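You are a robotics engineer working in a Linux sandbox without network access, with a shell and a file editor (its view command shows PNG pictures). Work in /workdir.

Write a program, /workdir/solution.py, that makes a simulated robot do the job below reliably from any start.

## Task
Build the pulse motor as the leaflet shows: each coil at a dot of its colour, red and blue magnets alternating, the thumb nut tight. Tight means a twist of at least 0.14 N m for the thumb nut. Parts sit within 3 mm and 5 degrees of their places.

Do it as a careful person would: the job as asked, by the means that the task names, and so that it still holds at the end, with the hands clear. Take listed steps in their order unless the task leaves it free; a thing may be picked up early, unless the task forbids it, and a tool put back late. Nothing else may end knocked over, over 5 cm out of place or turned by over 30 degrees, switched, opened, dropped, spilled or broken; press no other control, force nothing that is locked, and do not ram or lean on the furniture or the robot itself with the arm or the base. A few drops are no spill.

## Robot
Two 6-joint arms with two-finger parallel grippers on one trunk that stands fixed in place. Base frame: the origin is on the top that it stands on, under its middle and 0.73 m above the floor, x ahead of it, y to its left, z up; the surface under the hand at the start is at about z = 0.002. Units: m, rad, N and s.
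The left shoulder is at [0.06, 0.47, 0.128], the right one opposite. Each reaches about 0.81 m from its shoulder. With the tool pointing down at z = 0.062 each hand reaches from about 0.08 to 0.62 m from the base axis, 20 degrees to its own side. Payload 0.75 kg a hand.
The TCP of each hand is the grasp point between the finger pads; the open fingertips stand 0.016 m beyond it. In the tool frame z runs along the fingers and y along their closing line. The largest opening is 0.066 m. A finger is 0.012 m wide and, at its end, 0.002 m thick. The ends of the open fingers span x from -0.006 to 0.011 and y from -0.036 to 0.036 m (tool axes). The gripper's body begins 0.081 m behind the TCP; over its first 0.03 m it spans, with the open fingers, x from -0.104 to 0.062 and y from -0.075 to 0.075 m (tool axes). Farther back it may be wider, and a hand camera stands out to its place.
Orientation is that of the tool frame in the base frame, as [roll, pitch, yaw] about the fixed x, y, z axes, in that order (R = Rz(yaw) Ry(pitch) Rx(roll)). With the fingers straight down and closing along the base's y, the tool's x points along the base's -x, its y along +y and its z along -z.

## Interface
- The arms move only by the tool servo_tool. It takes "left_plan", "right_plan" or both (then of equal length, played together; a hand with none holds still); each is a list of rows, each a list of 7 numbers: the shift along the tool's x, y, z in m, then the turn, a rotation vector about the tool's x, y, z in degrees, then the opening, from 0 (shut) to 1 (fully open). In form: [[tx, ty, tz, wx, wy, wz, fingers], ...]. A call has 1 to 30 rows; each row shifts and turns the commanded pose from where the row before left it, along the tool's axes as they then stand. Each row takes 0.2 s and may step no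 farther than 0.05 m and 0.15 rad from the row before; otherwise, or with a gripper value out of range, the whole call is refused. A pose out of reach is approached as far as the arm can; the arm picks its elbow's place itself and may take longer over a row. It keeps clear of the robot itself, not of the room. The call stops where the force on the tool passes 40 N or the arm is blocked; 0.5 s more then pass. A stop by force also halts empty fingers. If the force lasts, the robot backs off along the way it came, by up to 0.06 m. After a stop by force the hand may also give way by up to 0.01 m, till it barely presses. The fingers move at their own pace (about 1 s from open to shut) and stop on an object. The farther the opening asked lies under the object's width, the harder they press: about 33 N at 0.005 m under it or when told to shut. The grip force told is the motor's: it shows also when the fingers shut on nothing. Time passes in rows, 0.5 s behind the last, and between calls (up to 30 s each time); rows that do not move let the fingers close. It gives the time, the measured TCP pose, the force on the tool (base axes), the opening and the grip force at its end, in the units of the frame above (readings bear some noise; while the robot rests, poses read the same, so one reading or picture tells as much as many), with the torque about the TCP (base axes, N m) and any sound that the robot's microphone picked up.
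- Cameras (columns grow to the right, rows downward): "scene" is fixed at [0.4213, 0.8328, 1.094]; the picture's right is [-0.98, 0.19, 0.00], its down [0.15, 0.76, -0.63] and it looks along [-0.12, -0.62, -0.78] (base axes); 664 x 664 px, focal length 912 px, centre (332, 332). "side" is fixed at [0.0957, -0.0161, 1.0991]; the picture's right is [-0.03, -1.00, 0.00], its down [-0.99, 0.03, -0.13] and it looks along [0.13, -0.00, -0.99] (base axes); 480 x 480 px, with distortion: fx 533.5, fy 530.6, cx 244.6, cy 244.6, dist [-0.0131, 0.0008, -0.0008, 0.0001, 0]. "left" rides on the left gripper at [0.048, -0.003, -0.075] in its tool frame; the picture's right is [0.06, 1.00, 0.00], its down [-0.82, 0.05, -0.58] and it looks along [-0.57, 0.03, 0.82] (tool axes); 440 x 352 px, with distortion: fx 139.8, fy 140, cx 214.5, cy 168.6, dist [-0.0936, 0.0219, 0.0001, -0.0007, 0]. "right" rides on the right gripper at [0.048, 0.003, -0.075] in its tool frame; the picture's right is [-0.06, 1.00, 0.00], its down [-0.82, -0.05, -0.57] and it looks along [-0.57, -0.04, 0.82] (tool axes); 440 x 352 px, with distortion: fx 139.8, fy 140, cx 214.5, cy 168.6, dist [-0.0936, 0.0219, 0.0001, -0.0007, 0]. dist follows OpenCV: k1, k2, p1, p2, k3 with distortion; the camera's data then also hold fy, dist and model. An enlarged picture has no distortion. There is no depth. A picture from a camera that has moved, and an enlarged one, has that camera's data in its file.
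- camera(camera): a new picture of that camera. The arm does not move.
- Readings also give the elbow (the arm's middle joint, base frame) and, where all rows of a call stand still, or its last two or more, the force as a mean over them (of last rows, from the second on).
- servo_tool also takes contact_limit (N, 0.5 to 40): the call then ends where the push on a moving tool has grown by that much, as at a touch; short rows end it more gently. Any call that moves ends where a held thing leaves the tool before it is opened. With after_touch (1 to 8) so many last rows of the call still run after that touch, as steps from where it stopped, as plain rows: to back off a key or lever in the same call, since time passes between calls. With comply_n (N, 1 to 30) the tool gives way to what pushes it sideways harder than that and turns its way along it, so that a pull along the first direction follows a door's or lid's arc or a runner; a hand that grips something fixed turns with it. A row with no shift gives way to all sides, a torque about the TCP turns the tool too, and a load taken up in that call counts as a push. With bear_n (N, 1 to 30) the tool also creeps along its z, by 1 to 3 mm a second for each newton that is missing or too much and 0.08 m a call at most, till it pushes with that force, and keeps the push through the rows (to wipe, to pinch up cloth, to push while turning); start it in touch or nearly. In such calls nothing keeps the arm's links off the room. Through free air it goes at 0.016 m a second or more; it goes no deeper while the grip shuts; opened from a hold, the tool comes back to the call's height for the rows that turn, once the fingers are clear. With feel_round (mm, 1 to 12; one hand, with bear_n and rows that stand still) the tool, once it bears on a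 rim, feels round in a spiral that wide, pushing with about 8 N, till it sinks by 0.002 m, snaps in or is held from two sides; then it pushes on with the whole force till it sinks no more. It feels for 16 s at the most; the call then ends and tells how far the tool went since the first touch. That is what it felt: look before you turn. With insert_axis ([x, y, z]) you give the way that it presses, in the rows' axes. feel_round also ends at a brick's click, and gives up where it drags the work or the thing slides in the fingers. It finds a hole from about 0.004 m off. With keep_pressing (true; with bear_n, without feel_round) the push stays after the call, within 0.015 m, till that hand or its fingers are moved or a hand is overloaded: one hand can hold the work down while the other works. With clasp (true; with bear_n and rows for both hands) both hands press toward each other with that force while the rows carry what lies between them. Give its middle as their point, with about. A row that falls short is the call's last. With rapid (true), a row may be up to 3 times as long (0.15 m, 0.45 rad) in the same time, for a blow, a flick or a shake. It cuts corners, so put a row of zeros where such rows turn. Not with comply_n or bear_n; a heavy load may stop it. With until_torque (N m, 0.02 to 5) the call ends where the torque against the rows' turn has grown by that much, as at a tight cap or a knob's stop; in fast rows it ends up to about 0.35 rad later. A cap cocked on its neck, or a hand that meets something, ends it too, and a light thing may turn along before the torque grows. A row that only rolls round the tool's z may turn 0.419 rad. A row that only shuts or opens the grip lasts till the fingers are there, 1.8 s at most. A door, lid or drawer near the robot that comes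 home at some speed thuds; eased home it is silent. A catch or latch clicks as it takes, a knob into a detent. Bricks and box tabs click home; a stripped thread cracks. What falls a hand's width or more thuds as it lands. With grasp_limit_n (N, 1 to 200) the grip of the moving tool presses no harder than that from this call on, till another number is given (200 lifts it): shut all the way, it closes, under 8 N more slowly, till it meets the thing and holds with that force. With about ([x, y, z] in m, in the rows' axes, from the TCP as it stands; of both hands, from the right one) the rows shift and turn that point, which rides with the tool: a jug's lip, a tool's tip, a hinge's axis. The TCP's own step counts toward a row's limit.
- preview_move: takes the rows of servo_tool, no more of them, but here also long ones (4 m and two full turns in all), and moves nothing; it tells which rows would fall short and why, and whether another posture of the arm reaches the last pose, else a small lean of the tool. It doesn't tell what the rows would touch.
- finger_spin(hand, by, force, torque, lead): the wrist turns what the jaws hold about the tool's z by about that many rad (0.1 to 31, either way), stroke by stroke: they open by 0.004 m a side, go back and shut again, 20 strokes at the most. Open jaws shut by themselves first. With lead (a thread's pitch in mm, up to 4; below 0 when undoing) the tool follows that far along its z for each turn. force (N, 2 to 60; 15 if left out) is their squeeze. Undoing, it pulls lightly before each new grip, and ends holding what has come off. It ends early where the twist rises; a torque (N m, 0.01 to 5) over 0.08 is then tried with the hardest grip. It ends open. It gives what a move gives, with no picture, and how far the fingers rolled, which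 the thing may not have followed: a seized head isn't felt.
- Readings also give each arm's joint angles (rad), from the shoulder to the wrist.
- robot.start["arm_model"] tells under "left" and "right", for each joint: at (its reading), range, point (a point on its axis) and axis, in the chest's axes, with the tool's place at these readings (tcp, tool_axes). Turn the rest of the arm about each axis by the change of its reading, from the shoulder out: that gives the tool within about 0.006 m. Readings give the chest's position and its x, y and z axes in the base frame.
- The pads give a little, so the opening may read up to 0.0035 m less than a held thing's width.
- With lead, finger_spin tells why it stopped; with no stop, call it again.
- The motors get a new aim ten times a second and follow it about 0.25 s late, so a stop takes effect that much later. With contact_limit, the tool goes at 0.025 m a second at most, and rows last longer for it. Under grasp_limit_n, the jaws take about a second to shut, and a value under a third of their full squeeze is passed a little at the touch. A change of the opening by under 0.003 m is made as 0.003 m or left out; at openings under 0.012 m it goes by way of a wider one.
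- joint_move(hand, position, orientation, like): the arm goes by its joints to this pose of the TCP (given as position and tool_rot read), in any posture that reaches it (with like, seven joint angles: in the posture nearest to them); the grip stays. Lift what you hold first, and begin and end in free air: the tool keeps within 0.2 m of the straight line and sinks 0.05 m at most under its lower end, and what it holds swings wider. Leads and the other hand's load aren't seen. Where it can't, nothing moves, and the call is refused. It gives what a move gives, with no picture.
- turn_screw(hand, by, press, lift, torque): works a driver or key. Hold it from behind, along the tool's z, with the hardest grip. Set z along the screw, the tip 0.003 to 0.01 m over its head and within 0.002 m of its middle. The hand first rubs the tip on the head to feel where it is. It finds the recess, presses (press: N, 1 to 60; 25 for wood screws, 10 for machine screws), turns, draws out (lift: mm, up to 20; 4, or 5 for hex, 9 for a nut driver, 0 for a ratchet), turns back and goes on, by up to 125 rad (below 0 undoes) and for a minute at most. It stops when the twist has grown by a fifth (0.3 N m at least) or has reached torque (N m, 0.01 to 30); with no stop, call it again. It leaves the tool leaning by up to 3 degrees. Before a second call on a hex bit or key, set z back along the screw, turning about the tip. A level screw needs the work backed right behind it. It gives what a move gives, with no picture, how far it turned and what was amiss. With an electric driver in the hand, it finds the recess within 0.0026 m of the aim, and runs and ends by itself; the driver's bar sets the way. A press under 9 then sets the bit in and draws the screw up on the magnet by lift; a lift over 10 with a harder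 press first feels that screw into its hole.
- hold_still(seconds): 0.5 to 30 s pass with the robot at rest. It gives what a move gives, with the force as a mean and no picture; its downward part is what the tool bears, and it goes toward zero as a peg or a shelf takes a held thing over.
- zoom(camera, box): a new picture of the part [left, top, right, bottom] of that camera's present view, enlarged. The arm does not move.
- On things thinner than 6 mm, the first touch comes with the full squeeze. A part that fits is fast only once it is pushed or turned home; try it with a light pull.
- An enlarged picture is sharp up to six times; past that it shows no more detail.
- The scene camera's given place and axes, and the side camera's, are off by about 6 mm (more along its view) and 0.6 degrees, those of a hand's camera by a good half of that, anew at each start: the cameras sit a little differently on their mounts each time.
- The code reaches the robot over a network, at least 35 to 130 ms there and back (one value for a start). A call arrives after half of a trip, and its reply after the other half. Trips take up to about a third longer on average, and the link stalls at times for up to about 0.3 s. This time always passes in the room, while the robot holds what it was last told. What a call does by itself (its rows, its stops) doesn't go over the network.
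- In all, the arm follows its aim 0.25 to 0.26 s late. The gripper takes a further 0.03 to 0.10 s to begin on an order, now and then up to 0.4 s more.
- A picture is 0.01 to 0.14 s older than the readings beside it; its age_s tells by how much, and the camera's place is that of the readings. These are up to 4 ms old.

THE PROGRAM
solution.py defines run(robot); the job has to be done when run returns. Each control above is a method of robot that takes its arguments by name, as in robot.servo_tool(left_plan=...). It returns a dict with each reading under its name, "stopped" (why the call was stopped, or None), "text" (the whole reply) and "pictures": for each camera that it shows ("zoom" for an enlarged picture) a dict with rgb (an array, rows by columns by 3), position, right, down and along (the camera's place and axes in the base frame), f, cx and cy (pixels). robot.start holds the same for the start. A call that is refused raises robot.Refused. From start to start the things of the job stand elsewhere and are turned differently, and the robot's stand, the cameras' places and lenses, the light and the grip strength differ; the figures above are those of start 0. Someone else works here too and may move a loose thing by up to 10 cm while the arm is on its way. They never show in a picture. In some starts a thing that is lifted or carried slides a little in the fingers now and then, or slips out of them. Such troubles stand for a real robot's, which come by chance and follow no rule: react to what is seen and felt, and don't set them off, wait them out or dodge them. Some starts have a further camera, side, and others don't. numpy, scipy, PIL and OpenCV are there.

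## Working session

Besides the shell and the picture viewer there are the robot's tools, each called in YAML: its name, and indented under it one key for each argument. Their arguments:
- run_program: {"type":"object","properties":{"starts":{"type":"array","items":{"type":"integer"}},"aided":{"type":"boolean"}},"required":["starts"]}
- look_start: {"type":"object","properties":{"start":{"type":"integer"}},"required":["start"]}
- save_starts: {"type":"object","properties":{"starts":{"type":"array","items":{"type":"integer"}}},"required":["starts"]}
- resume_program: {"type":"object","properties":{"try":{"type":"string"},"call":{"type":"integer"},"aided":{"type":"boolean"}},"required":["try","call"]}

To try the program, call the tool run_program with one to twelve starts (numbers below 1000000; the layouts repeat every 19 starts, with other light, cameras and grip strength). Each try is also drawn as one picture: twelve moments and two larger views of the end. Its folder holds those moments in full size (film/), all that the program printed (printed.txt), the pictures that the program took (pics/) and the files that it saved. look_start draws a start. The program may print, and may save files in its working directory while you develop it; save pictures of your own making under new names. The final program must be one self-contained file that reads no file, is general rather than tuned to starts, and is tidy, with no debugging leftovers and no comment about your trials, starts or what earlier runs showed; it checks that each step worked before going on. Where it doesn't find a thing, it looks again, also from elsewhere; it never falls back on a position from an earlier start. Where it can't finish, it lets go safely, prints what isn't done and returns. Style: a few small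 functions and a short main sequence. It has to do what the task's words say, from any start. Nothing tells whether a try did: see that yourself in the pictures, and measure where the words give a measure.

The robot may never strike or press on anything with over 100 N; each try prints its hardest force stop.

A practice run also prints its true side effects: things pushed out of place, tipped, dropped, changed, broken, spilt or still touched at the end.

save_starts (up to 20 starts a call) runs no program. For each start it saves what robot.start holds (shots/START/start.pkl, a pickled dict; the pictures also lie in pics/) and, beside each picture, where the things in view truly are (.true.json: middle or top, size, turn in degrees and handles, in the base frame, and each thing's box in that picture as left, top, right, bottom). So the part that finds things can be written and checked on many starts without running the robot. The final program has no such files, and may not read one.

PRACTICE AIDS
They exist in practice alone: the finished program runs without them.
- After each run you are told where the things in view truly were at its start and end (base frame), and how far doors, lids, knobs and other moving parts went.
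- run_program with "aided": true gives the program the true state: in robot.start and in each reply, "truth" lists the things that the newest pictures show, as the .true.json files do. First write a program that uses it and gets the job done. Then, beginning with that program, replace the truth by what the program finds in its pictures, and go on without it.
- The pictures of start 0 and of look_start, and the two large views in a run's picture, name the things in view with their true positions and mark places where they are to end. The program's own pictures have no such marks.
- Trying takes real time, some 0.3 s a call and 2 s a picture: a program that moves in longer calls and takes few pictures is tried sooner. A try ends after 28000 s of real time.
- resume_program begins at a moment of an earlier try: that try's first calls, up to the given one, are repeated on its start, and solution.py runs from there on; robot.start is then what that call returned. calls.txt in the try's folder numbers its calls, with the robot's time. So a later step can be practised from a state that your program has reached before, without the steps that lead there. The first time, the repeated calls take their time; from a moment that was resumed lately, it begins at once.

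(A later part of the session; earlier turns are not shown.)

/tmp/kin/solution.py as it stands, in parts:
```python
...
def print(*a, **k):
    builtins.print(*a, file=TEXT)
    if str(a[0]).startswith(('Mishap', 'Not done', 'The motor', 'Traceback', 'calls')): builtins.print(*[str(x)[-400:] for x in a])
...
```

```bash
cd /workdir && cp -r src keep/src047 && cmp solution.py keep/final_d.py && cmp solution.py runs/047_start110/solution.py && echo same
python3 - <<'EOF'
import numpy as np
# base turn, shaft (spacer) xy, coils y g w y g w, magnets r b r b  (true end values)
D={110:(-88,(296,4),[(298,-44),(338,-19),(255,-22),(294,51),(253,26),(337,29)],[(254,28),(319,45),(338,-20),(272,-38)]),
111:(-93,(377,-24),[(374,-72),(418,-50),(420,-2),(379,24),(337,1),(335,-46)],[(356,19),(333,-45),(397,-67),(420,-3)]),
112:(-1,(339,-48),[(387,-48),(314,-89),(316,-6),(290,-46),(363,-7),(362,-89)],[(335,-95),(291,-45),(341,0),(386,-51)]),
113:(174,(327,-59),[(278,-54),(355,-20),(346,-103),(375,-63),(299,-98),(307,-15)],[(365,-30),(298,-21),(289,-88),(356,-97)]),
114:(-98,(350,-1),[(343,-48),(312,28),(394,17),(357,46),(388,-30),(306,-19)],[(325,41),(391,24),(374,-42),(308,-25)]),
115:(176,(371,-68),[(323,-64),(344,-107),(350,-25),(419,-71),(398,-28),(392,-110)],[(328,-87),(391,-111),(415,-48),(351,-24)]),
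116:(-84,(344,-75),[(350,-122),(300,-55),(306,-103),(338,-27),(388,-94),(382,-46)],[(300,-95),(364,-118),(387,-53),(323,-31)]),
117:(-93,(381,-14),[(378,-62),(421,-40),(338,-36),(384,33),(341,12),(424,7)],[(375,-61),(334,-7),(387,34),(429,-20)]),
118:(-99,(348,-56),[(356,-9),(311,-26),(304,-73),(341,-103),(385,-87),(393,-39)],[(353,-104),(300,-62),(342,-9),(395,-51)]),
119:(-90,(355,9),[(355,-39),(314,33),(314,-15),(355,57),(397,-15),(397,33)],[(399,-8),(372,54),(310,26),(337,-36)]),
120:(-99,(284,-46),[(275,-92),(320,-75),(329,-28),(292,2),(246,-15),(238,-62)],[(246,-15),(255,-83),(322,-74),(313,-6)]),
121:(-100,(323,-19),[(314,-66),(359,-50),(278,-35),(331,29),(286,12),(368,-3)],[(371,-23),(327,29),(275,-15),(319,-67)])}
for s,(t,c,C,M) in D.items():
    c=np.array(c);e=[]
    for i,p in enumerate(C):
        a=np.radians(t+60*(i%3));d=48*np.array([np.cos(a),np.sin(a)])
        e.append(min(np.linalg.norm(p-c-d),np.linalg.norm(p-c+d)))
    M=np.array(M)-c
    print(s,'coil miss max %.1f'%max(e),'magnet radii',np.linalg.norm(M,axis=1).round(0),'opposite',np.linalg.norm(M[0]+M[2]).round(1),np.linalg.norm(M[1]+M[3]).round(1))
EOF
awk 'length>120' solution.py; python3 -m pyflakes solution.py 2>/dev/null; grep -n "open(\|pickle\|truth\|#D" solution.py; grep -n "print(" solution.py; wc -l solution.py
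```

```text
same
110 coil miss max 1.0 magnet radii [48. 47. 48. 48.] opposite 0.0 1.4
111 coil miss max 1.2 magnet radii [48. 49. 47. 48.] opposite 1.0 1.0
112 coil miss max 1.5 magnet radii [47. 48. 48. 47.] opposite 2.2 1.0
113 coil miss max 1.3 magnet radii [48. 48. 48. 48.] opposite 0.0 0.0
114 coil miss max 0.6 magnet radii [49. 48. 48. 48.] opposite 1.4 1.4
115 coil miss max 1.1 magnet radii [47. 47. 48. 48.] opposite 1.4 1.0
116 coil miss max 1.2 magnet radii [48. 47. 48. 49.] opposite 2.2 1.4
117 coil miss max 1.1 magnet radii [47. 48. 48. 48.] opposite 1.0 1.4
118 coil miss max 0.8 magnet radii [48. 48. 47. 47.] opposite 1.4 1.4
119 coil miss max 0.6 magnet radii [47. 48. 48. 48.] opposite 1.0 1.0
120 coil miss max 2.1 magnet radii [49. 47. 47. 49.] opposite 3.0 3.0
121 coil miss max 0.8 magnet radii [48. 48. 48. 48.] opposite 0.0 0.0
1278:    print(f"The thumb nut has taken a twist of {reached:.2f} N m.")
1368:            print(f"Mishap: {trouble}.")
1387:    print(f"Not done: {', '.join(seat.shape.name for seat in bench.to_do)}." if bench.to_do else "The motor is built.")
1387 solution.py
```

View /workdir/runs/047_start113/film.png

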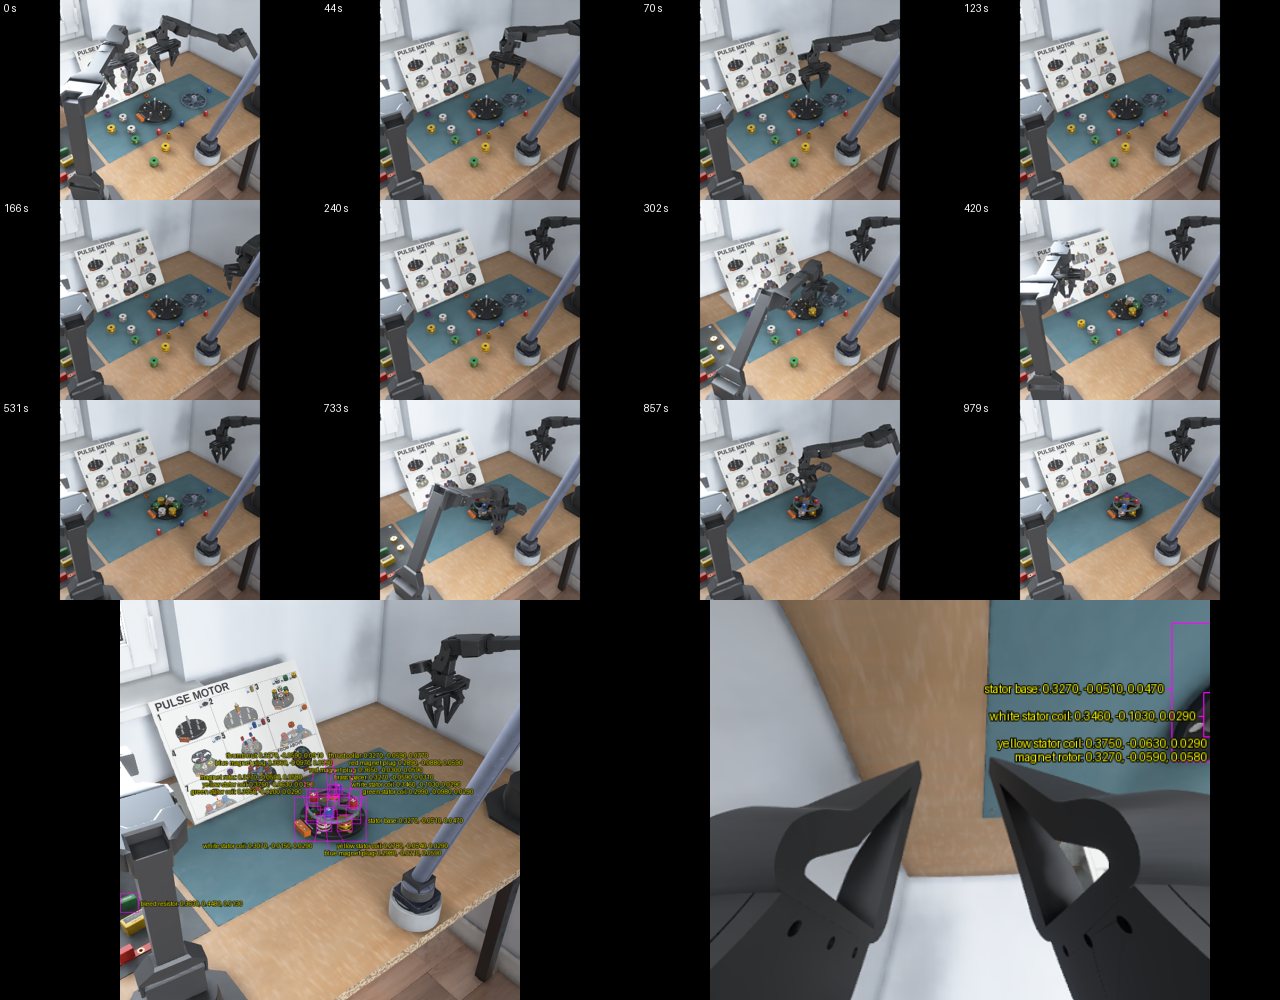

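run_program:
  starts: [122,123,124,125,126,127,128,129,130,131,132,133]

```text
start 122: the program ran to its end; ended at 811 s after 495 calls; force stops 0; side effects: none; picture: runs/048_start122/film.png
truly, at the start (base frame, m): stator base middle [0.347, 0.01, 0.047], turned -90.0 degrees; yellow stator coil middle [0.175, -0.033, 0.011], turned 106.0 degrees; green stator coil middle [0.341, 0.22, 0.013], turned -53.0 degrees; white stator coil middle [0.477, 0.054, 0.013], turned 137.0 degrees; yellow stator coil middle [0.427, 0.128, 0.013], turned 64.0 degrees; green stator coil middle [0.212, 0.201, 0.013], turned 146.0 degrees; white stator coil middle [0.213, 0.062, 0.013], turned -164.0 degrees; brass spacer middle [0.429, 0.184, 0.015], turned -131.0 degrees; magnet rotor middle [0.388, -0.213, 0.016], turned -89.0 degrees; red magnet plug middle [0.133, -0.318, 0.012], turned -150.0 degrees; blue magnet plug middle [0.467, -0.088, 0.014], turned 128.0 degrees; red magnet plug middle [0.171, -0.172, 0.012], turned 98.0 degrees; blue magnet plug middle [0.261, -0.121, 0.014], turned 143.0 degrees; thrust collar middle [0.362, 0.164, 0.007], turned 43.0 degrees; thumb nut middle [0.384, 0.298, 0.011], turned -107.0 degrees; leaflet middle [0.625, -0.009, 0.133], turned -90.0 degrees
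truly, at the end (base frame, m): stator base middle [0.347, 0.01, 0.047], turned -90.0 degrees; yellow stator coil middle [0.355, -0.038, 0.029], turned -42.0 degrees; green stator coil middle [0.314, 0.034, 0.029], turned -12.0 degrees; white stator coil middle [0.314, -0.014, 0.029], turned 166.0 degrees; yellow stator coil middle [0.355, 0.057, 0.029], turned -46.0 degrees; green stator coil middle [0.396, -0.015, 0.029], turned -174.0 degrees; white stator coil middle [0.397, 0.034, 0.029], turned -94.0 degrees; brass spacer middle [0.354, 0.009, 0.031], turned -119.0 degrees; magnet rotor middle [0.355, 0.01, 0.058], turned -123.0 degrees; red magnet plug middle [0.315, 0.036, 0.059], turned 103.0 degrees; blue magnet plug middle [0.328, -0.03, 0.059], turned 146.0 degrees; red magnet plug middle [0.395, -0.016, 0.059], turned -26.0 degrees; blue magnet plug middle [0.381, 0.05, 0.059], turned 121.0 degrees; thrust collar middle [0.355, 0.01, 0.077], turned 119.0 degrees; thumb nut middle [0.355, 0.01, 0.091], turned -67.0 degrees; voltmeter middle [0.303, 0.448, 0.014], turned -86.0 degrees
The thumb nut has taken a twist of 0.24 N m.
The motor is built.

start 123: the program ran to its end; ended at 851 s after 515 calls; force stops 0; side effects: none; picture: runs/048_start123/film.png
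truly, at the start (base frame, m): stator base middle [0.345, 0.022, 0.047], turned -86.0 degrees; yellow stator coil middle [0.151, 0.087, 0.013], turned 78.0 degrees; green stator coil middle [0.16, 0.291, 0.013], turned -27.0 degrees; white stator coil middle [0.351, 0.215, 0.013], turned 96.0 degrees; yellow stator coil middle [0.387, 0.277, 0.013], turned -91.0 degrees; green stator coil middle [0.151, 0.158, 0.013], turned 44.0 degrees; white stator coil middle [0.263, 0.204, 0.013], turned -6.0 degrees; brass spacer middle [0.212, 0.366, 0.015], turned -10.0 degrees; magnet rotor middle [0.409, -0.318, 0.016], turned 160.0 degrees; red magnet plug middle [0.178, -0.078, 0.014], turned -103.0 degrees; blue magnet plug middle [0.243, -0.132, 0.014], turned 60.0 degrees; red magnet plug middle [0.2, -0.206, 0.014], turned -36.0 degrees; blue magnet plug middle [0.352, -0.126, 0.014], turned -55.0 degrees; thrust collar middle [0.332, 0.139, 0.007], turned -84.0 degrees; thumb nut middle [0.22, 0.272, 0.011], turned 12.0 degrees; leaflet middle [0.581, 0.013, 0.133], turned -90.0 degrees
truly, at the end (base frame, m): stator base middle [0.345, 0.022, 0.047], turned -86.0 degrees; yellow stator coil middle [0.355, -0.026, 0.029], turned -27.0 degrees; green stator coil middle [0.31, 0.043, 0.029], turned -114.0 degrees; white stator coil middle [0.393, 0.049, 0.029], turned 140.0 degrees; yellow stator coil middle [0.349, 0.07, 0.029], turned -57.0 degrees; green stator coil middle [0.395, 0.001, 0.029], turned -75.0 degrees; white stator coil middle [0.312, -0.005, 0.029], turned 8.0 degrees; brass spacer middle [0.352, 0.022, 0.031], turned -96.0 degrees; magnet rotor middle [0.352, 0.022, 0.058], turned -153.0 degrees; red magnet plug middle [0.33, 0.065, 0.059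], turned -37.0 degrees; blue magnet plug middle [0.395, 0.044, 0.059], turned 71.0 degrees; red magnet plug middle [0.374, -0.02, 0.059], turned 23.0 degrees; blue magnet plug middle [0.309, 0.0, 0.059], turned 52.0 degrees; thrust collar middle [0.352, 0.022, 0.077], turned -37.0 degrees; thumb nut middle [0.352, 0.022, 0.091], turned 118.0 degrees; fuse cartridge middle [0.37, 0.448, 0.018], turned -90.0 degrees
The thumb nut has taken a twist of 0.23 N m.
The motor is built.

start 124: the program ran to its end; ended at 840 s after 513 calls; force stops 0; side effects: none; picture: runs/048_start124/film.png
truly, at the start (base frame, m): stator base middle [0.354, 0.008, 0.047], turned -91.0 degrees; yellow stator coil middle [0.21, 0.138, 0.013], turned -25.0 degrees; green stator coil middle [0.335, 0.215, 0.013], turned -40.0 degrees; white stator coil middle [0.392, 0.134, 0.013], turned -61.0 degrees; yellow stator coil middle [0.397, 0.215, 0.013], turned 3.0 degrees; green stator coil middle [0.252, 0.212, 0.013], turned 124.0 degrees; white stator coil middle [0.205, 0.027, 0.013], turned -101.0 degrees; brass spacer middle [0.468, 0.021, 0.015], turned 165.0 degrees; magnet rotor middle [0.372, -0.195, 0.016], turned 169.0 degrees; red magnet plug middle [0.229, -0.258, 0.014], turned 159.0 degrees; blue magnet plug middle [0.105, -0.278, 0.012], turned -53.0 degrees; red magnet plug middle [0.3, -0.305, 0.014], turned 0.0 degrees; blue magnet plug middle [0.238, -0.149, 0.014], turned -166.0 degrees; thrust collar middle [0.412, 0.263, 0.007], turned -102.0 degrees; thumb nut middle [0.489, 0.223, 0.011], turned -104.0 degrees; leaflet middle [0.619, 0.01, 0.133], turned -90.0 degrees
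truly, at the end (base frame, m): stator base middle [0.352, 0.006, 0.047], turned -89.0 degrees; yellow stator coil middle [0.36, -0.042, 0.029], turned -15.0 degrees; green stator coil middle [0.319, 0.03, 0.029], turned -161.0 degrees; white stator coil middle [0.402, 0.03, 0.029], turned -1.0 degrees; yellow stator coil middle [0.36, 0.054, 0.029], turned 23.0 degrees; green stator coil middle [0.402, -0.017, 0.029], turned -177.0 degrees; white stator coil middle [0.319, -0.018, 0.029], turned -52.0 degrees; brass spacer middle [0.36, 0.006, 0.031], turned 155.0 degrees; magnet rotor middle [0.36, 0.007, 0.058], turned -109.0 degrees; red magnet plug middle [0.406, -0.009, 0.059], turned -4.0 degrees; blue magnet plug middle [0.376, 0.052, 0.059], turned -160.0 degrees; red magnet plug middle [0.315, 0.022, 0.059], turned 81.0 degrees; blue magnet plug middle [0.344, -0.038, 0.059], turned 143.0 degrees; thrust collar middle [0.36, 0.007, 0.077], turned 20.0 degrees; thumb nut middle [0.36, 0.006, 0.091], turned -16.0 degrees; voltmeter middle [0.303, 0.448, 0.014], turned -86.0 degrees
The thumb nut has taken a twist of 0.23 N m.
The motor is built.

start 125: the program ran to its end; ended at 923 s after 529 calls; force stops 0; side effects: none; picture: runs/048_start125/film.png
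truly, at the start (base frame, m): stator base middle [0.321, -0.126, 0.047], turned -3.0 degrees; yellow stator coil middle [0.182, 0.056, 0.013], turned -64.0 degrees; green stator coil middle [0.252, 0.183, 0.013], turned 61.0 degrees; white stator coil middle [0.388, 0.035, 0.013], turned -88.0 degrees; yellow stator coil middle [0.433, 0.114, 0.013], turned 92.0 degrees; green stator coil middle [0.116, 0.024, 0.011], turned 97.0 degrees; white stator coil middle [0.249, 0.101, 0.013], turned 19.0 degrees; brass spacer middle [0.399, 0.181, 0.015], turned 4.0 degrees; magnet rotor middle [0.279, -0.408, 0.016], turned 148.0 degrees; red magnet plug middle [0.115, -0.243, 0.012], turned -49.0 degrees; blue magnet plug middle [0.223, -0.242, 0.014], turned 89.0 degrees; red magnet plug middle [0.125, -0.068, 0.012], turned 109.0 degrees; blue magnet plug middle [0.075, -0.176, 0.012], turned -66.0 degrees; thrust collar middle [0.203, 0.284, 0.007], turned 123.0 degrees; thumb nut middle [0.346, 0.205, 0.011], turned 75.0 degrees; fuse cartridge middle [0.37, 0.398, 0.018], turned -90.0 degrees
truly, at the end (base frame, m): stator base middle [0.321, -0.126, 0.047], turned -3.0 degrees; yellow stator coil middle [0.37, -0.121, 0.029], turned -106.0 degrees; green stator coil middle [0.295, -0.158, 0.029], turned 68.0 degrees; white stator coil middle [0.343, -0.161, 0.029], turned -71.0 degrees; yellow stator coil middle [0.274, -0.115, 0.029], turned 29.0 degrees; green stator coil middle [0.348, -0.078, 0.029], turned 133.0 degrees; white stator coil middle [0.3, -0.075, 0.029], turned -75.0 degrees; brass spacer middle [0.322, -0.119, 0.031], turned -2.0 degrees; magnet rotor middle [0.322, -0.118, 0.058], turned -173.0 degrees; red magnet plug middle [0.328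, -0.165, 0.059], turned -93.0 degrees; blue magnet plug middle [0.274, -0.124, 0.059], turned 109.0 degrees; red magnet plug middle [0.316, -0.071, 0.059], turned 78.0 degrees; blue magnet plug middle [0.369, -0.112, 0.059], turned -50.0 degrees; thrust collar middle [0.322, -0.118, 0.077], turned -110.0 degrees; thumb nut middle [0.322, -0.118, 0.091], turned -158.0 degrees; fuse cartridge middle [0.37, 0.398, 0.018], turned -90.0 degrees
Mishap: the rotor is not where it was.
The thumb nut has taken a twist of 0.25 N m.
The motor is built.

start 126: the program ran to its end; ended at 844 s after 518 calls; force stops 0; side effects: none; picture: runs/048_start126/film.png
truly, at the start (base frame, m): stator base middle [0.333, 0.003, 0.047], turned -89.0 degrees; yellow stator coil middle [0.154, 0.133, 0.011], turned 10.0 degrees; green stator coil middle [0.242, 0.185, 0.013], turned -13.0 degrees; white stator coil middle [0.449, 0.136, 0.013], turned 6.0 degrees; yellow stator coil middle [0.308, 0.237, 0.013], turned 46.0 degrees; green stator coil middle [0.174, 0.221, 0.011], turned -35.0 degrees; white stator coil middle [0.365, 0.167, 0.013], turned 108.0 degrees; brass spacer middle [0.183, 0.291, 0.013], turned 135.0 degrees; magnet rotor middle [0.402, -0.203, 0.016], turned -64.0 degrees; red magnet plug middle [0.468, 0.034, 0.014], turned 31.0 degrees; blue magnet plug middle [0.248, -0.311, 0.014], turned 1.0 degrees; red magnet plug middle [0.201, -0.332, 0.013], turned -17.0 degrees; blue magnet plug middle [0.228, -0.257, 0.014], turned 167.0 degrees; thrust collar middle [0.238, 0.284, 0.007], turned -180.0 degrees; thumb nut middle [0.452, 0.345, 0.011], turned -70.0 degrees; terminal nut middle [0.335, 0.38, 0.011], turned -90.0 degrees
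truly, at the end (base frame, m): stator base middle [0.333, 0.003, 0.047], turned -90.0 degrees; yellow stator coil middle [0.341, -0.045, 0.029], turned 60.0 degrees; green stator coil middle [0.299, 0.026, 0.029], turned -133.0 degrees; white stator coil middle [0.299, -0.022, 0.029], turned 26.0 degrees; yellow stator coil middle [0.34, 0.051, 0.029], turned -74.0 degrees; green stator coil middle [0.382, -0.021, 0.029], turned -125.0 degrees; white stator coil middle [0.381, 0.027, 0.029], turned 148.0 degrees; brass spacer middle [0.341, 0.003, 0.031], turned -144.0 degrees; magnet rotor middle [0.341, 0.003, 0.058], turned -159.0 degrees; red magnet plug middle [0.358, -0.042, 0.059], turned 33.0 degrees; blue magnet plug middle [0.296, -0.014, 0.059], turned 20.0 degrees; red magnet plug middle [0.324, 0.047, 0.059], turned -116.0 degrees; blue magnet plug middle [0.386, 0.02, 0.059], turned 130.0 degrees; thrust collar middle [0.341, 0.002, 0.077], turned -100.0 degrees; thumb nut middle [0.34, 0.003, 0.091], turned -46.0 degrees; voltmeter middle [0.303, 0.448, 0.014], turned -86.0 degrees
The thumb nut has taken a twist of 0.23 N m.
The motor is built.

start 127: the program ran to its end; ended at 898 s after 543 calls; force stops 0; side effects: none; picture: runs/048_start127/film.png
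truly, at the start (base frame, m): stator base middle [0.316, -0.034, 0.047], turned -86.0 degrees; yellow stator coil middle [0.215, 0.109, 0.013], turned -103.0 degrees; green stator coil middle [0.335, 0.212, 0.013], turned -48.0 degrees; white stator coil middle [0.481, -0.001, 0.013], turned -95.0 degrees; yellow stator coil middle [0.463, 0.109, 0.013], turned 69.0 degrees; green stator coil middle [0.243, 0.257, 0.013], turned 72.0 degrees; white stator coil middle [0.293, 0.146, 0.013], turned 121.0 degrees; brass spacer middle [0.229, 0.164, 0.015], turned -106.0 degrees; magnet rotor middle [0.406, -0.237, 0.016], turned 47.0 degrees; red magnet plug middle [0.199, -0.161, 0.013], turned -67.0 degrees; blue magnet plug middle [0.157, 0.092, 0.012], turned -25.0 degrees; red magnet plug middle [0.448, -0.055, 0.014], turned -124.0 degrees; blue magnet plug middle [0.153, -0.012, 0.012], turned 39.0 degrees; thrust collar middle [0.059, 0.1, 0.005], turned 44.0 degrees; thumb nut middle [0.483, 0.31, 0.011], turned 164.0 degrees; leaflet middle [0.619, 0.01, 0.133], turned -90.0 degrees
truly, at the end (base frame, m): stator base middle [0.316, -0.034, 0.047], turned -86.0 degrees; yellow stator coil middle [0.327, -0.081, 0.029], turned 58.0 degrees; green stator coil middle [0.281, -0.012, 0.029], turned -14.0 degrees; white stator coil middle [0.284, -0.06, 0.029], turned -101.0 degrees; yellow stator coil middle [0.321, 0.015, 0.029], turned -68.0 degrees; green stator coil middle [0.367, -0.054, 0.029], turned -25.0 degrees; white stator coil middle [0.363, -0.006, 0.029], turned 175.0 degrees; brass spacer middle [0.323, -0.033, 0.031], turned -102.0 degrees; magnet rotor middle [0.324, -0.033, 0.058], turned 64.0 degrees; red magnet plug middle [0.345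, 0.01, 0.059], turned -132.0 degrees; blue magnet plug middle [0.367, -0.055, 0.059], turned -32.0 degrees; red magnet plug middle [0.303, -0.077, 0.059], turned -100.0 degrees; blue magnet plug middle [0.281, -0.013, 0.059], turned 33.0 degrees; thrust collar middle [0.324, -0.034, 0.077], turned 16.0 degrees; thumb nut middle [0.324, -0.033, 0.091], turned -88.0 degrees; voltmeter middle [0.303, 0.448, 0.014], turned -86.0 degrees
Mishap: the yellow coil is not where it was.
The thumb nut has taken a twist of 0.24 N m.
The motor is built.

start 128: the program ran to its end; ended at 854 s after 520 calls; force stops 0; side effects: none; picture: runs/048_start128/film.png
truly, at the start (base frame, m): stator base middle [0.297, -0.04, 0.047], turned -90.0 degrees; yellow stator coil middle [0.136, 0.103, 0.011], turned 122.0 degrees; green stator coil middle [0.193, 0.166, 0.013], turned 159.0 degrees; white stator coil middle [0.342, 0.086, 0.013], turned 6.0 degrees; yellow stator coil middle [0.404, 0.104, 0.013], turned 52.0 degrees; green stator coil middle [0.179, 0.226, 0.013], turned -83.0 degrees; white stator coil middle [0.262, 0.083, 0.013], turned 153.0 degrees; brass spacer middle [0.142, 0.02, 0.013], turned 164.0 degrees; magnet rotor middle [0.367, -0.263, 0.016], turned 21.0 degrees; red magnet plug middle [0.326, 0.154, 0.014], turned 28.0 degrees; blue magnet plug middle [0.235, -0.174, 0.014], turned 148.0 degrees; red magnet plug middle [0.197, -0.389, 0.014], turned 170.0 degrees; blue magnet plug middle [0.198, -0.248, 0.014], turned 48.0 degrees; thrust collar middle [0.11, 0.163, 0.005], turned -140.0 degrees; thumb nut middle [0.388, 0.266, 0.011], turned -179.0 degrees; terminal nut middle [0.285, 0.33, 0.011], turned -90.0 degrees
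truly, at the end (base frame, m): stator base middle [0.298, -0.04, 0.047], turned -90.0 degrees; yellow stator coil middle [0.306, -0.088, 0.029], turned 102.0 degrees; green stator coil middle [0.346, -0.064, 0.029], turned -141.0 degrees; white stator coil middle [0.264, -0.063, 0.029], turned -24.0 degrees; yellow stator coil middle [0.305, 0.008, 0.029], turned -78.0 degrees; green stator coil middle [0.264, -0.016, 0.029], turned -33.0 degrees; white stator coil middle [0.347, -0.016, 0.029], turned -96.0 degrees; brass spacer middle [0.305, -0.039, 0.031], turned 143.0 degrees; magnet rotor middle [0.305, -0.039, 0.058], turned 49.0 degrees; red magnet plug middle [0.337, -0.003, 0.059], turned 146.0 degrees; blue magnet plug middle [0.269, -0.009, 0.059], turned 167.0 degrees; red magnet plug middle [0.274, -0.076, 0.059], turned -152.0 degrees; blue magnet plug middle [0.341, -0.071, 0.059], turned 38.0 degrees; thrust collar middle [0.305, -0.039, 0.077], turned -179.0 degrees; thumb nut middle [0.305, -0.04, 0.091], turned 5.0 degrees; fuse cartridge middle [0.37, 0.398, 0.018], turned -90.0 degrees
The thumb nut has taken a twist of 0.25 N m.
The motor is built.

start 129: the program ran to its end; ended at 930 s after 617 calls; force stops 0; side effects: none; picture: runs/048_start129/film.png
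truly, at the start (base frame, m): stator base middle [0.288, 0.004, 0.047], turned -87.0 degrees; yellow stator coil middle [0.112, 0.064, 0.011], turned -78.0 degrees; green stator coil middle [0.351, 0.169, 0.013], turned -19.0 degrees; white stator coil middle [0.421, -0.004, 0.013], turned -43.0 degrees; yellow stator coil middle [0.424, 0.112, 0.013], turned -88.0 degrees; green stator coil middle [0.27, 0.203, 0.013], turned -162.0 degrees; white stator coil middle [0.253, 0.142, 0.013], turned 157.0 degrees; brass spacer middle [0.139, -0.108, 0.013], turned -41.0 degrees; magnet rotor middle [0.314, -0.244, 0.016], turned 0.0 degrees; red magnet plug middle [0.206, -0.335, 0.014], turned -59.0 degrees; blue magnet plug middle [0.23, -0.123, 0.014], turned 25.0 degrees; red magnet plug middle [0.099, -0.248, 0.012], turned 55.0 degrees; blue magnet plug middle [0.32, -0.376, 0.014], turned -104.0 degrees; thrust collar middle [0.336, 0.234, 0.007], turned 98.0 degrees; thumb nut middle [0.362, 0.29, 0.011], turned 11.0 degrees; leaflet middle [0.575, -0.023, 0.133], turned -89.0 degrees
truly, at the end (base frame, m): stator base middle [0.288, 0.002, 0.047], turned -87.0 degrees; yellow stator coil middle [0.299, -0.045, 0.029], turned -164.0 degrees; green stator coil middle [0.338, -0.019, 0.029], turned -40.0 degrees; white stator coil middle [0.256, -0.024, 0.029], turned 12.0 degrees; yellow stator coil middle [0.293, 0.05, 0.029], turned -89.0 degrees; green stator coil middle [0.253, 0.023, 0.029], turned 151.0 degrees; white stator coil middle [0.336, 0.029, 0.029], turned -170.0 degrees; brass spacer middle [0.296, 0.002, 0.031], turned -107.0 degrees; magnet rotor middle [0.296, 0.003, 0.058], turned -25.0 degrees; red magnet plug middle [0.253, 0.023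, 0.059], turned -103.0 degrees; blue magnet plug middle [0.317, 0.046, 0.059], turned 32.0 degrees; red magnet plug middle [0.34, -0.018, 0.059], turned 34.0 degrees; blue magnet plug middle [0.276, -0.041, 0.059], turned -69.0 degrees; thrust collar middle [0.296, 0.002, 0.077], turned 129.0 degrees; thumb nut middle [0.296, 0.002, 0.091], turned 59.0 degrees; fuse cartridge middle [0.37, 0.448, 0.018], turned -90.0 degrees
Mishap: the green coil is not where it was.
Mishap: the left arm stopped: stopped in row 10 (left hand): the held thing left the tool; the commanded pose is now the measured one.
Mishap: the white coil does not slide on.
Mishap: the white coil does not slide on.
The thumb nut has taken a twist of 0.37 N m.
The motor is built.

start 130: the program ran to its end; ended at 898 s after 553 calls; force stops 0; side effects: none; picture: runs/048_start130/film.png
truly, at the start (base frame, m): stator base middle [0.369, -0.024, 0.047], turned -93.0 degrees; yellow stator coil middle [0.233, 0.134, 0.013], turned -4.0 degrees; green stator coil middle [0.271, 0.229, 0.013], turned 156.0 degrees; white stator coil middle [0.465, 0.138, 0.013], turned -76.0 degrees; yellow stator coil middle [0.364, 0.281, 0.013], turned -141.0 degrees; green stator coil middle [0.156, 0.163, 0.011], turned 158.0 degrees; white stator coil middle [0.334, 0.181, 0.013], turned 154.0 degrees; brass spacer middle [0.141, 0.04, 0.013], turned -169.0 degrees; magnet rotor middle [0.406, -0.242, 0.016], turned -2.0 degrees; red magnet plug middle [0.246, -0.074, 0.014], turned 66.0 degrees; blue magnet plug middle [0.177, -0.037, 0.012], turned 133.0 degrees; red magnet plug middle [0.303, -0.163, 0.014], turned 179.0 degrees; blue magnet plug middle [0.255, -0.196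, 0.014], turned 54.0 degrees; thrust collar middle [0.578, 0.251, 0.005], turned 152.0 degrees; thumb nut middle [0.455, 0.201, 0.011], turned 151.0 degrees; terminal nut middle [0.335, 0.38, 0.011], turned -90.0 degrees
truly, at the end (base frame, m): stator base middle [0.369, -0.024, 0.047], turned -93.0 degrees; yellow stator coil middle [0.375, -0.072, 0.029], turned -28.0 degrees; green stator coil middle [0.336, 0.002, 0.029], turned -153.0 degrees; white stator coil middle [0.334, -0.046, 0.029], turned -109.0 degrees; yellow stator coil middle [0.379, 0.024, 0.029], turned 66.0 degrees; green stator coil middle [0.418, -0.05, 0.029], turned -164.0 degrees; white stator coil middle [0.42, -0.002, 0.029], turned -88.0 degrees; brass spacer middle [0.377, -0.025, 0.031], turned 95.0 degrees; magnet rotor middle [0.377, -0.024, 0.058], turned -65.0 degrees; red magnet plug middle [0.334, -0.045, 0.059], turned 162.0 degrees; blue magnet plug middle [0.356, 0.019, 0.059], turned 145.0 degrees; red magnet plug middle [0.42, -0.004, 0.059], turned 146.0 degrees; blue magnet plug middle [0.397, -0.068, 0.059], turned -41.0 degrees; thrust collar middle [0.376, -0.024, 0.077], turned -163.0 degrees; thumb nut middle [0.377, -0.024, 0.091], turned -95.0 degrees; bleed resistor middle [0.363, 0.448, 0.013], turned -95.0 degrees
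The thumb nut has taken a twist of 0.23 N m.
The motor is built.

start 131: the program ran to its end; ended at 841 s after 532 calls; force stops 0; side effects: none; picture: runs/048_start131/film.png
truly, at the start (base frame, m): stator base middle [0.34, -0.056, 0.047], turned 0.0 degrees; yellow stator coil middle [0.174, 0.058, 0.011], turned -140.0 degrees; green stator coil middle [0.319, 0.216, 0.013], turned 147.0 degrees; white stator coil middle [0.298, 0.078, 0.013], turned 48.0 degrees; yellow stator coil middle [0.37, 0.124, 0.013], turned 40.0 degrees; green stator coil middle [0.3, 0.149, 0.013], turned 176.0 degrees; white stator coil middle [0.205, 0.174, 0.013], turned 166.0 degrees; brass spacer middle [0.418, 0.068, 0.015], turned -72.0 degrees; magnet rotor middle [0.36, -0.245, 0.016], turned 152.0 degrees; red magnet plug middle [0.123, -0.034, 0.012], turned 146.0 degrees; blue magnet plug middle [0.23, -0.076, 0.014], turned -34.0 degrees; red magnet plug middle [0.174, -0.052, 0.012], turned -87.0 degrees; blue magnet plug middle [0.153, -0.229, 0.012], turned 132.0 degrees; thrust collar middle [0.373, 0.19, 0.007], turned 134.0 degrees; thumb nut middle [0.346, 0.329, 0.01], turned 80.0 degrees; terminal nut middle [0.335, 0.38, 0.011], turned -90.0 degrees
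truly, at the end (base frame, m): stator base middle [0.338, -0.053, 0.047], turned -2.0 degrees; yellow stator coil middle [0.387, -0.047, 0.029], turned 177.0 degrees; green stator coil middle [0.364, -0.005, 0.029], turned -85.0 degrees; white stator coil middle [0.316, -0.003, 0.029], turned -84.0 degrees; yellow stator coil middle [0.29, -0.043, 0.029], turned 85.0 degrees; green stator coil middle [0.312, -0.086, 0.029], turned 173.0 degrees; white stator coil middle [0.361, -0.088, 0.029], turned -145.0 degrees; brass spacer middle [0.338, -0.046, 0.031], turned -63.0 degrees; magnet rotor middle [0.338, -0.046, 0.058], turned 179.0 degrees; red magnet plug middle [0.337, -0.094, 0.059], turned 42.0 degrees; blue magnet plug middle [0.29, -0.045, 0.059], turned -35.0 degrees; red magnet plug middle [0.338, 0.002, 0.059], turned -109.0 degrees; blue magnet plug middle [0.385, -0.047, 0.059], turned 110.0 degrees; thrust collar middle [0.338, -0.045, 0.077], turned 113.0 degrees; thumb nut middle [0.338, -0.046, 0.091], turned -126.0 degrees; voltmeter middle [0.303, 0.448, 0.014], turned -86.0 degrees
The thumb nut has taken a twist of 0.30 N m.
The motor is built.

start 132: the program ran to its end; ended at 839 s after 518 calls; force stops 0; side effects: none; picture: runs/048_start132/film.png
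truly, at the start (base frame, m): stator base middle [0.344, 0.004, 0.047], turned 178.0 degrees; yellow stator coil middle [0.131, 0.107, 0.011], turned -88.0 degrees; green stator coil middle [0.24, 0.18, 0.013], turned -139.0 degrees; white stator coil middle [0.396, 0.144, 0.013], turned 9.0 degrees; yellow stator coil middle [0.361, 0.225, 0.013], turned -68.0 degrees; green stator coil middle [0.097, 0.19, 0.011], turned -3.0 degrees; white stator coil middle [0.304, 0.157, 0.013], turned -112.0 degrees; brass spacer middle [0.174, 0.053, 0.013], turned -5.0 degrees; magnet rotor middle [0.3, -0.216, 0.016], turned -62.0 degrees; red magnet plug middle [0.218, 0.072, 0.014], turned 30.0 degrees; blue magnet plug middle [0.312, -0.337, 0.014], turned 35.0 degrees; red magnet plug middle [0.185, -0.183, 0.012], turned 15.0 degrees; blue magnet plug middle [0.199, -0.045, 0.013], turned 33.0 degrees; thrust collar middle [0.477, -0.05, 0.007], turned -111.0 degrees; thumb nut middle [0.466, 0.184, 0.011], turned -56.0 degrees; leaflet middle [0.615, 0.004, 0.133], turned -89.0 degrees
truly, at the end (base frame, m): stator base middle [0.342, 0.004, 0.047], turned 178.0 degrees; yellow stator coil middle [0.294, -0.002, 0.029], turned -121.0 degrees; green stator coil middle [0.366, 0.038, 0.029], turned -80.0 degrees; white stator coil middle [0.364, -0.045, 0.029], turned -132.0 degrees; yellow stator coil middle [0.389, -0.005, 0.029], turned -19.0 degrees; green stator coil middle [0.316, -0.044, 0.029], turned 75.0 degrees; white stator coil middle [0.318, 0.038, 0.029], turned 115.0 degrees; brass spacer middle [0.341, -0.003, 0.031], turned 12.0 degrees; magnet rotor middle [0.341, -0.003, 0.058], turned -141.0 degrees; red magnet plug middle [0.311, 0.034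, 0.059], turned 29.0 degrees; blue magnet plug middle [0.303, -0.033, 0.059], turned -16.0 degrees; red magnet plug middle [0.371, -0.04, 0.059], turned 4.0 degrees; blue magnet plug middle [0.378, 0.027, 0.059], turned 151.0 degrees; thrust collar middle [0.341, -0.003, 0.077], turned -92.0 degrees; thumb nut middle [0.341, -0.003, 0.091], turned 129.0 degrees; bleed resistor middle [0.363, 0.448, 0.013], turned -95.0 degrees
The thumb nut has taken a twist of 0.23 N m.
The motor is built.

start 133: the program ran to its end; ended at 890 s after 530 calls; force stops 0; side effects: none; picture: runs/048_start133/film.png
truly, at the start (base frame, m): stator base middle [0.347, -0.007, 0.047], turned -91.0 degrees; yellow stator coil middle [0.215, 0.14, 0.013], turned -104.0 degrees; green stator coil middle [0.42, 0.232, 0.013], turned -43.0 degrees; white stator coil middle [0.411, 0.169, 0.013], turned 103.0 degrees; yellow stator coil middle [0.482, 0.143, 0.013], turned -179.0 degrees; green stator coil middle [0.149, 0.142, 0.011], turned 130.0 degrees; white stator coil middle [0.299, 0.173, 0.013], turned 121.0 degrees; brass spacer middle [0.19, 0.086, 0.013], turned -140.0 degrees; magnet rotor middle [0.392, -0.325, 0.016], turned -177.0 degrees; red magnet plug middle [0.163, -0.167, 0.012], turned -126.0 degrees; blue magnet plug middle [0.437, -0.118, 0.014], turned -173.0 degrees; red magnet plug middle [0.224, -0.082, 0.014], turned -14.0 degrees; blue magnet plug middle [0.165, -0.306, 0.012], turned -143.0 degrees; thrust collar middle [0.194, 0.322, 0.005], turned 96.0 degrees; thumb nut middle [0.386, 0.296, 0.011], turned -42.0 degrees; terminal nut middle [0.335, 0.38, 0.011], turned -90.0 degrees
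truly, at the end (base frame, m): stator base middle [0.347, -0.007, 0.047], turned -92.0 degrees; yellow stator coil middle [0.354, -0.056, 0.029], turned 55.0 degrees; green stator coil middle [0.314, 0.018, 0.029], turned -174.0 degrees; white stator coil middle [0.397, 0.015, 0.029], turned -169.0 degrees; yellow stator coil middle [0.356, 0.04, 0.029], turned -91.0 degrees; green stator coil middle [0.395, -0.033, 0.029], turned 37.0 degrees; white stator coil middle [0.313, -0.031, 0.029], turned 88.0 degrees; brass spacer middle [0.355, -0.008, 0.031], turned -162.0 degrees; magnet rotor middle [0.355, -0.008, 0.058], turned 126.0 degrees; red magnet plug middle [0.326, 0.031, 0.059], turned -161.0 degrees; blue magnet plug middle [0.393, 0.021, 0.059], turned -175.0 degrees; red magnet plug middle [0.383, -0.046, 0.059], turned -28.0 degrees; blue magnet plug middle [0.316, -0.036, 0.059], turned 113.0 degrees; thrust collar middle [0.355, -0.008, 0.077], turned -48.0 degrees; thumb nut middle [0.355, -0.008, 0.091], turned 74.0 degrees; bleed resistor middle [0.363, 0.448, 0.013], turned -95.0 degrees
The thumb nut has taken a twist of 0.26 N m.
The motor is built.
```

```bash
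cd /workdir && cmp solution.py runs/048_start133/solution.py && echo same
python3 - <<'EOF'
import numpy as np
D={122:(-90,(355,10),[(355,-38),(314,34),(314,-14),(355,57),(396,-15),(397,34)],[(315,36),(328,-30),(395,-16),(381,50)]),
123:(-86,(352,22),[(355,-26),(310,43),(393,49),(349,70),(395,1),(312,-5)],[(330,65),(395,44),(374,-20),(309,0)]),
124:(-89,(360,6),[(360,-42),(319,30),(402,30),(360,54),(402,-17),(319,-18)],[(406,-9),(376,52),(315,22),(344,-38)]),
125:(-3,(322,-118),[(370,-121),(295,-158),(343,-161),(274,-115),(348,-78),(300,-75)],[(328,-165),(274,-124),(316,-71),(369,-112)]),
126:(-90,(340,3),[(341,-45),(299,26),(299,-22),(340,51),(382,-21),(381,27)],[(358,-42),(296,-14),(324,47),(386,20)]),
127:(-86,(324,-33),[(327,-81),(281,-12),(284,-60),(321,15),(367,-54),(363,-6)],[(345,10),(367,-55),(303,-77),(281,-13)]),
128:(-90,(305,-40),[(306,-88),(346,-64),(264,-63),(305,8),(264,-16),(347,-16)],[(337,-3),(269,-9),(274,-76),(341,-71)]),
129:(-87,(296,2),[(299,-45),(338,-19),(256,-24),(293,50),(253,23),(336,29)],[(253,23),(317,46),(340,-18),(276,-41)]),
130:(-93,(377,-24),[(375,-72),(336,2),(334,-46),(379,24),(418,-50),(420,-2)],[(334,-45),(356,19),(420,-4),(397,-68)]),
131:(-2,(338,-46),[(387,-47),(364,-5),(316,-3),(290,-43),(312,-86),(361,-88)],[(337,-94),(290,-45),(338,2),(385,-47)]),
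132:(178,(341,-3),[(294,-2),(366,38),(364,-45),(389,-5),(316,-44),(318,38)],[(311,34),(303,-33),(371,-40),(378,27)]),
133:(-92,(355,-8),[(354,-56),(314,18),(397,15),(356,40),(395,-33),(313,-31)],[(326,31),(393,21),(383,-46),(316,-36)])}
for s,(t,c,C,M) in D.items():
    c=np.array(c);e=[]
    for i,p in enumerate(C):
        a=np.radians(t+60*(i%3));d=48*np.array([np.cos(a),np.sin(a)])
        e.append(min(np.linalg.norm(p-c-d),np.linalg.norm(p-c+d)))
    M=np.array(M)-c
    print(s,'coil miss max %.1f'%max(e),'magnet radii',np.linalg.norm(M,axis=1).round(0),'opposite',np.linalg.norm(M[0]+M[2]).round(1),np.linalg.norm(M[1]+M[3]).round(1))
EOF
grep -H Mishap runs/04[78]_*/printed.txt | cut -c6-150; grep -h twist runs/04[78]_*/printed.txt | sort | uniq -c; grep -n -i -E "trial|earlier run|start [0-9]|debug" solution.py
```

```text
same
122 coil miss max 1.2 magnet radii [48. 48. 48. 48.] opposite 0.0 1.0
123 coil miss max 1.2 magnet radii [48. 48. 47. 48.] opposite 1.0 0.0
124 coil miss max 1.2 magnet radii [48. 49. 48. 47.] opposite 1.4 2.0
125 coil miss max 0.9 magnet radii [47. 48. 47. 47.] opposite 0.0 1.0
126 coil miss max 1.2 magnet radii [48. 47. 47. 49.] opposite 2.2 2.0
127 coil miss max 0.8 magnet radii [48. 48. 49. 47.] opposite 1.0 2.0
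128 coil miss max 1.2 magnet radii [49. 48. 48. 48.] opposite 1.4 0.0
129 coil miss max 1.1 magnet radii [48. 49. 48. 47.] opposite 1.4 1.4
130 coil miss max 0.8 magnet radii [48. 48. 47. 48.] opposite 1.0 1.4
131 coil miss max 1.3 magnet radii [48. 48. 48. 47.] opposite 1.0 1.0
132 coil miss max 1.5 magnet radii [48. 48. 48. 48.] opposite 0.0 1.0
133 coil miss max 0.8 magnet radii [49. 48. 47. 48.] opposite 1.4 1.4
047_start111/printed.txt:Mishap: the green coil is not in the hand.
047_start113/printed.txt:Mishap: the views of the base do not agree.
047_start113/printed.txt:Mishap: the white coil does not slide on.
047_start113/printed.txt:Mishap: the left arm stopped: stopped in row 5 (left hand): the held thing left the tool; the commanded pose is now the 
047_start114/printed.txt:Mishap: the spacer is not where it was.
047_start116/printed.txt:Mishap: the spacer is not where it was.
047_start117/printed.txt:Mishap: the views of the base do not agree.
047_start118/printed.txt:Mishap: the yellow coil is not in the hand.
047_start120/printed.txt:Mishap: the spacer is not where it was.
048_start125/printed.txt:Mishap: the rotor is not where it was.
048_start127/printed.txt:Mishap: the yellow coil is not where it was.
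048_start129/printed.txt:Mishap: the green coil is not where it was.
048_start129/printed.txt:Mishap: the left arm stopped: stopped in row 10 (left hand): the held thing left the tool; the commanded pose is now the
048_start129/printed.txt:Mishap: the white coil does not slide on.
048_start129/printed.txt:Mishap: the white coil does not slide on.
      8 The thumb nut has taken a twist of 0.23 N m.
      6 The thumb nut has taken a twist of 0.24 N m.
      3 The thumb nut has taken a twist of 0.25 N m.
      2 The thumb nut has taken a twist of 0.26 N m.
      1 The thumb nut has taken a twist of 0.29 N m.
      1 The thumb nut has taken a twist of 0.30 N m.
      1 The thumb nut has taken a twist of 0.34 N m.
      1 The thumb nut has taken a twist of 0.35 N m.
      1 The thumb nut has taken a twist of 0.37 N m.
```

View /workdir/runs/048_start129/film.png

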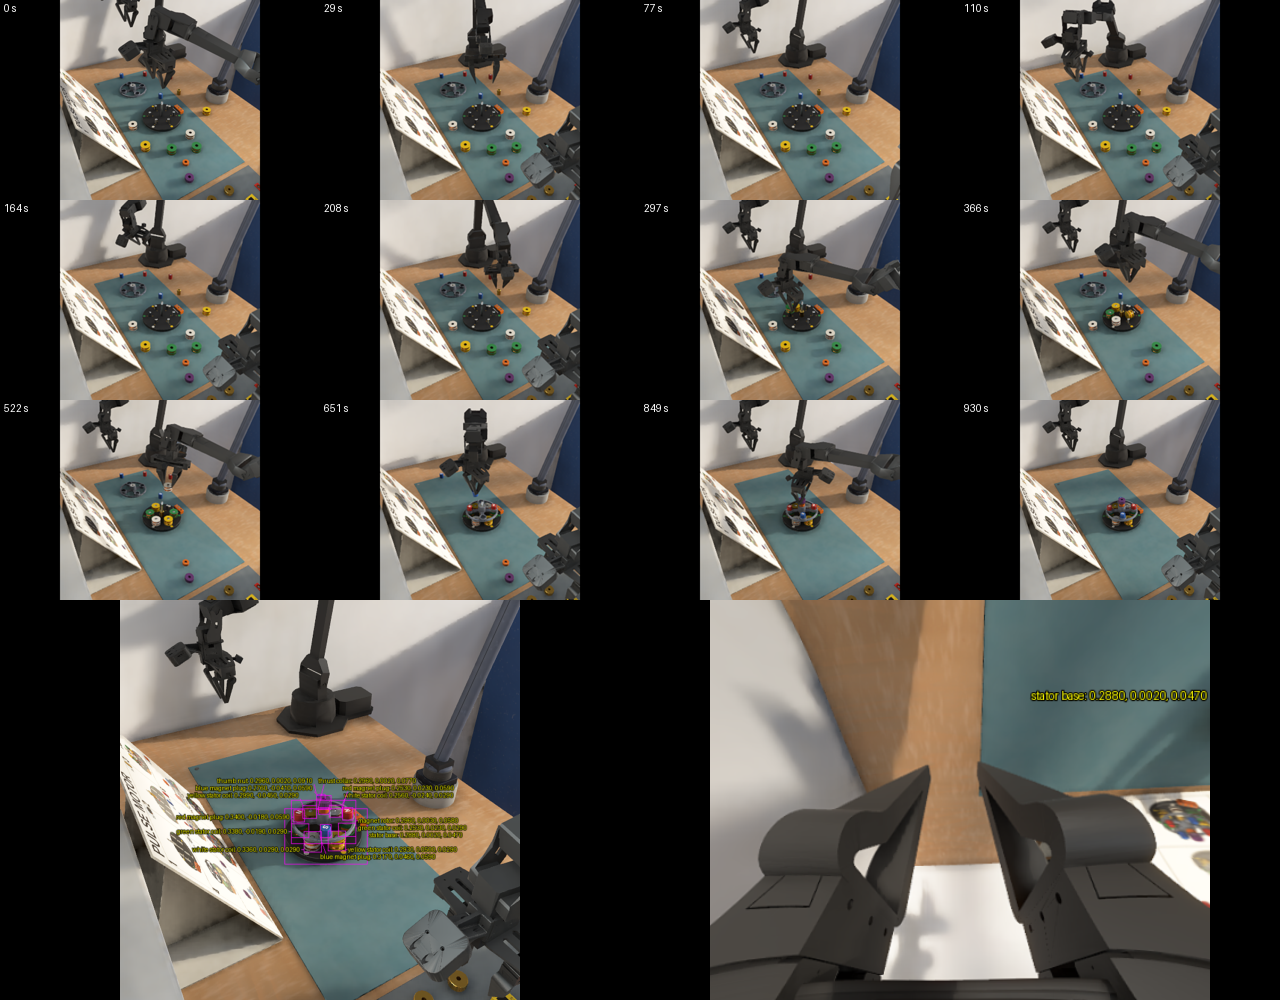

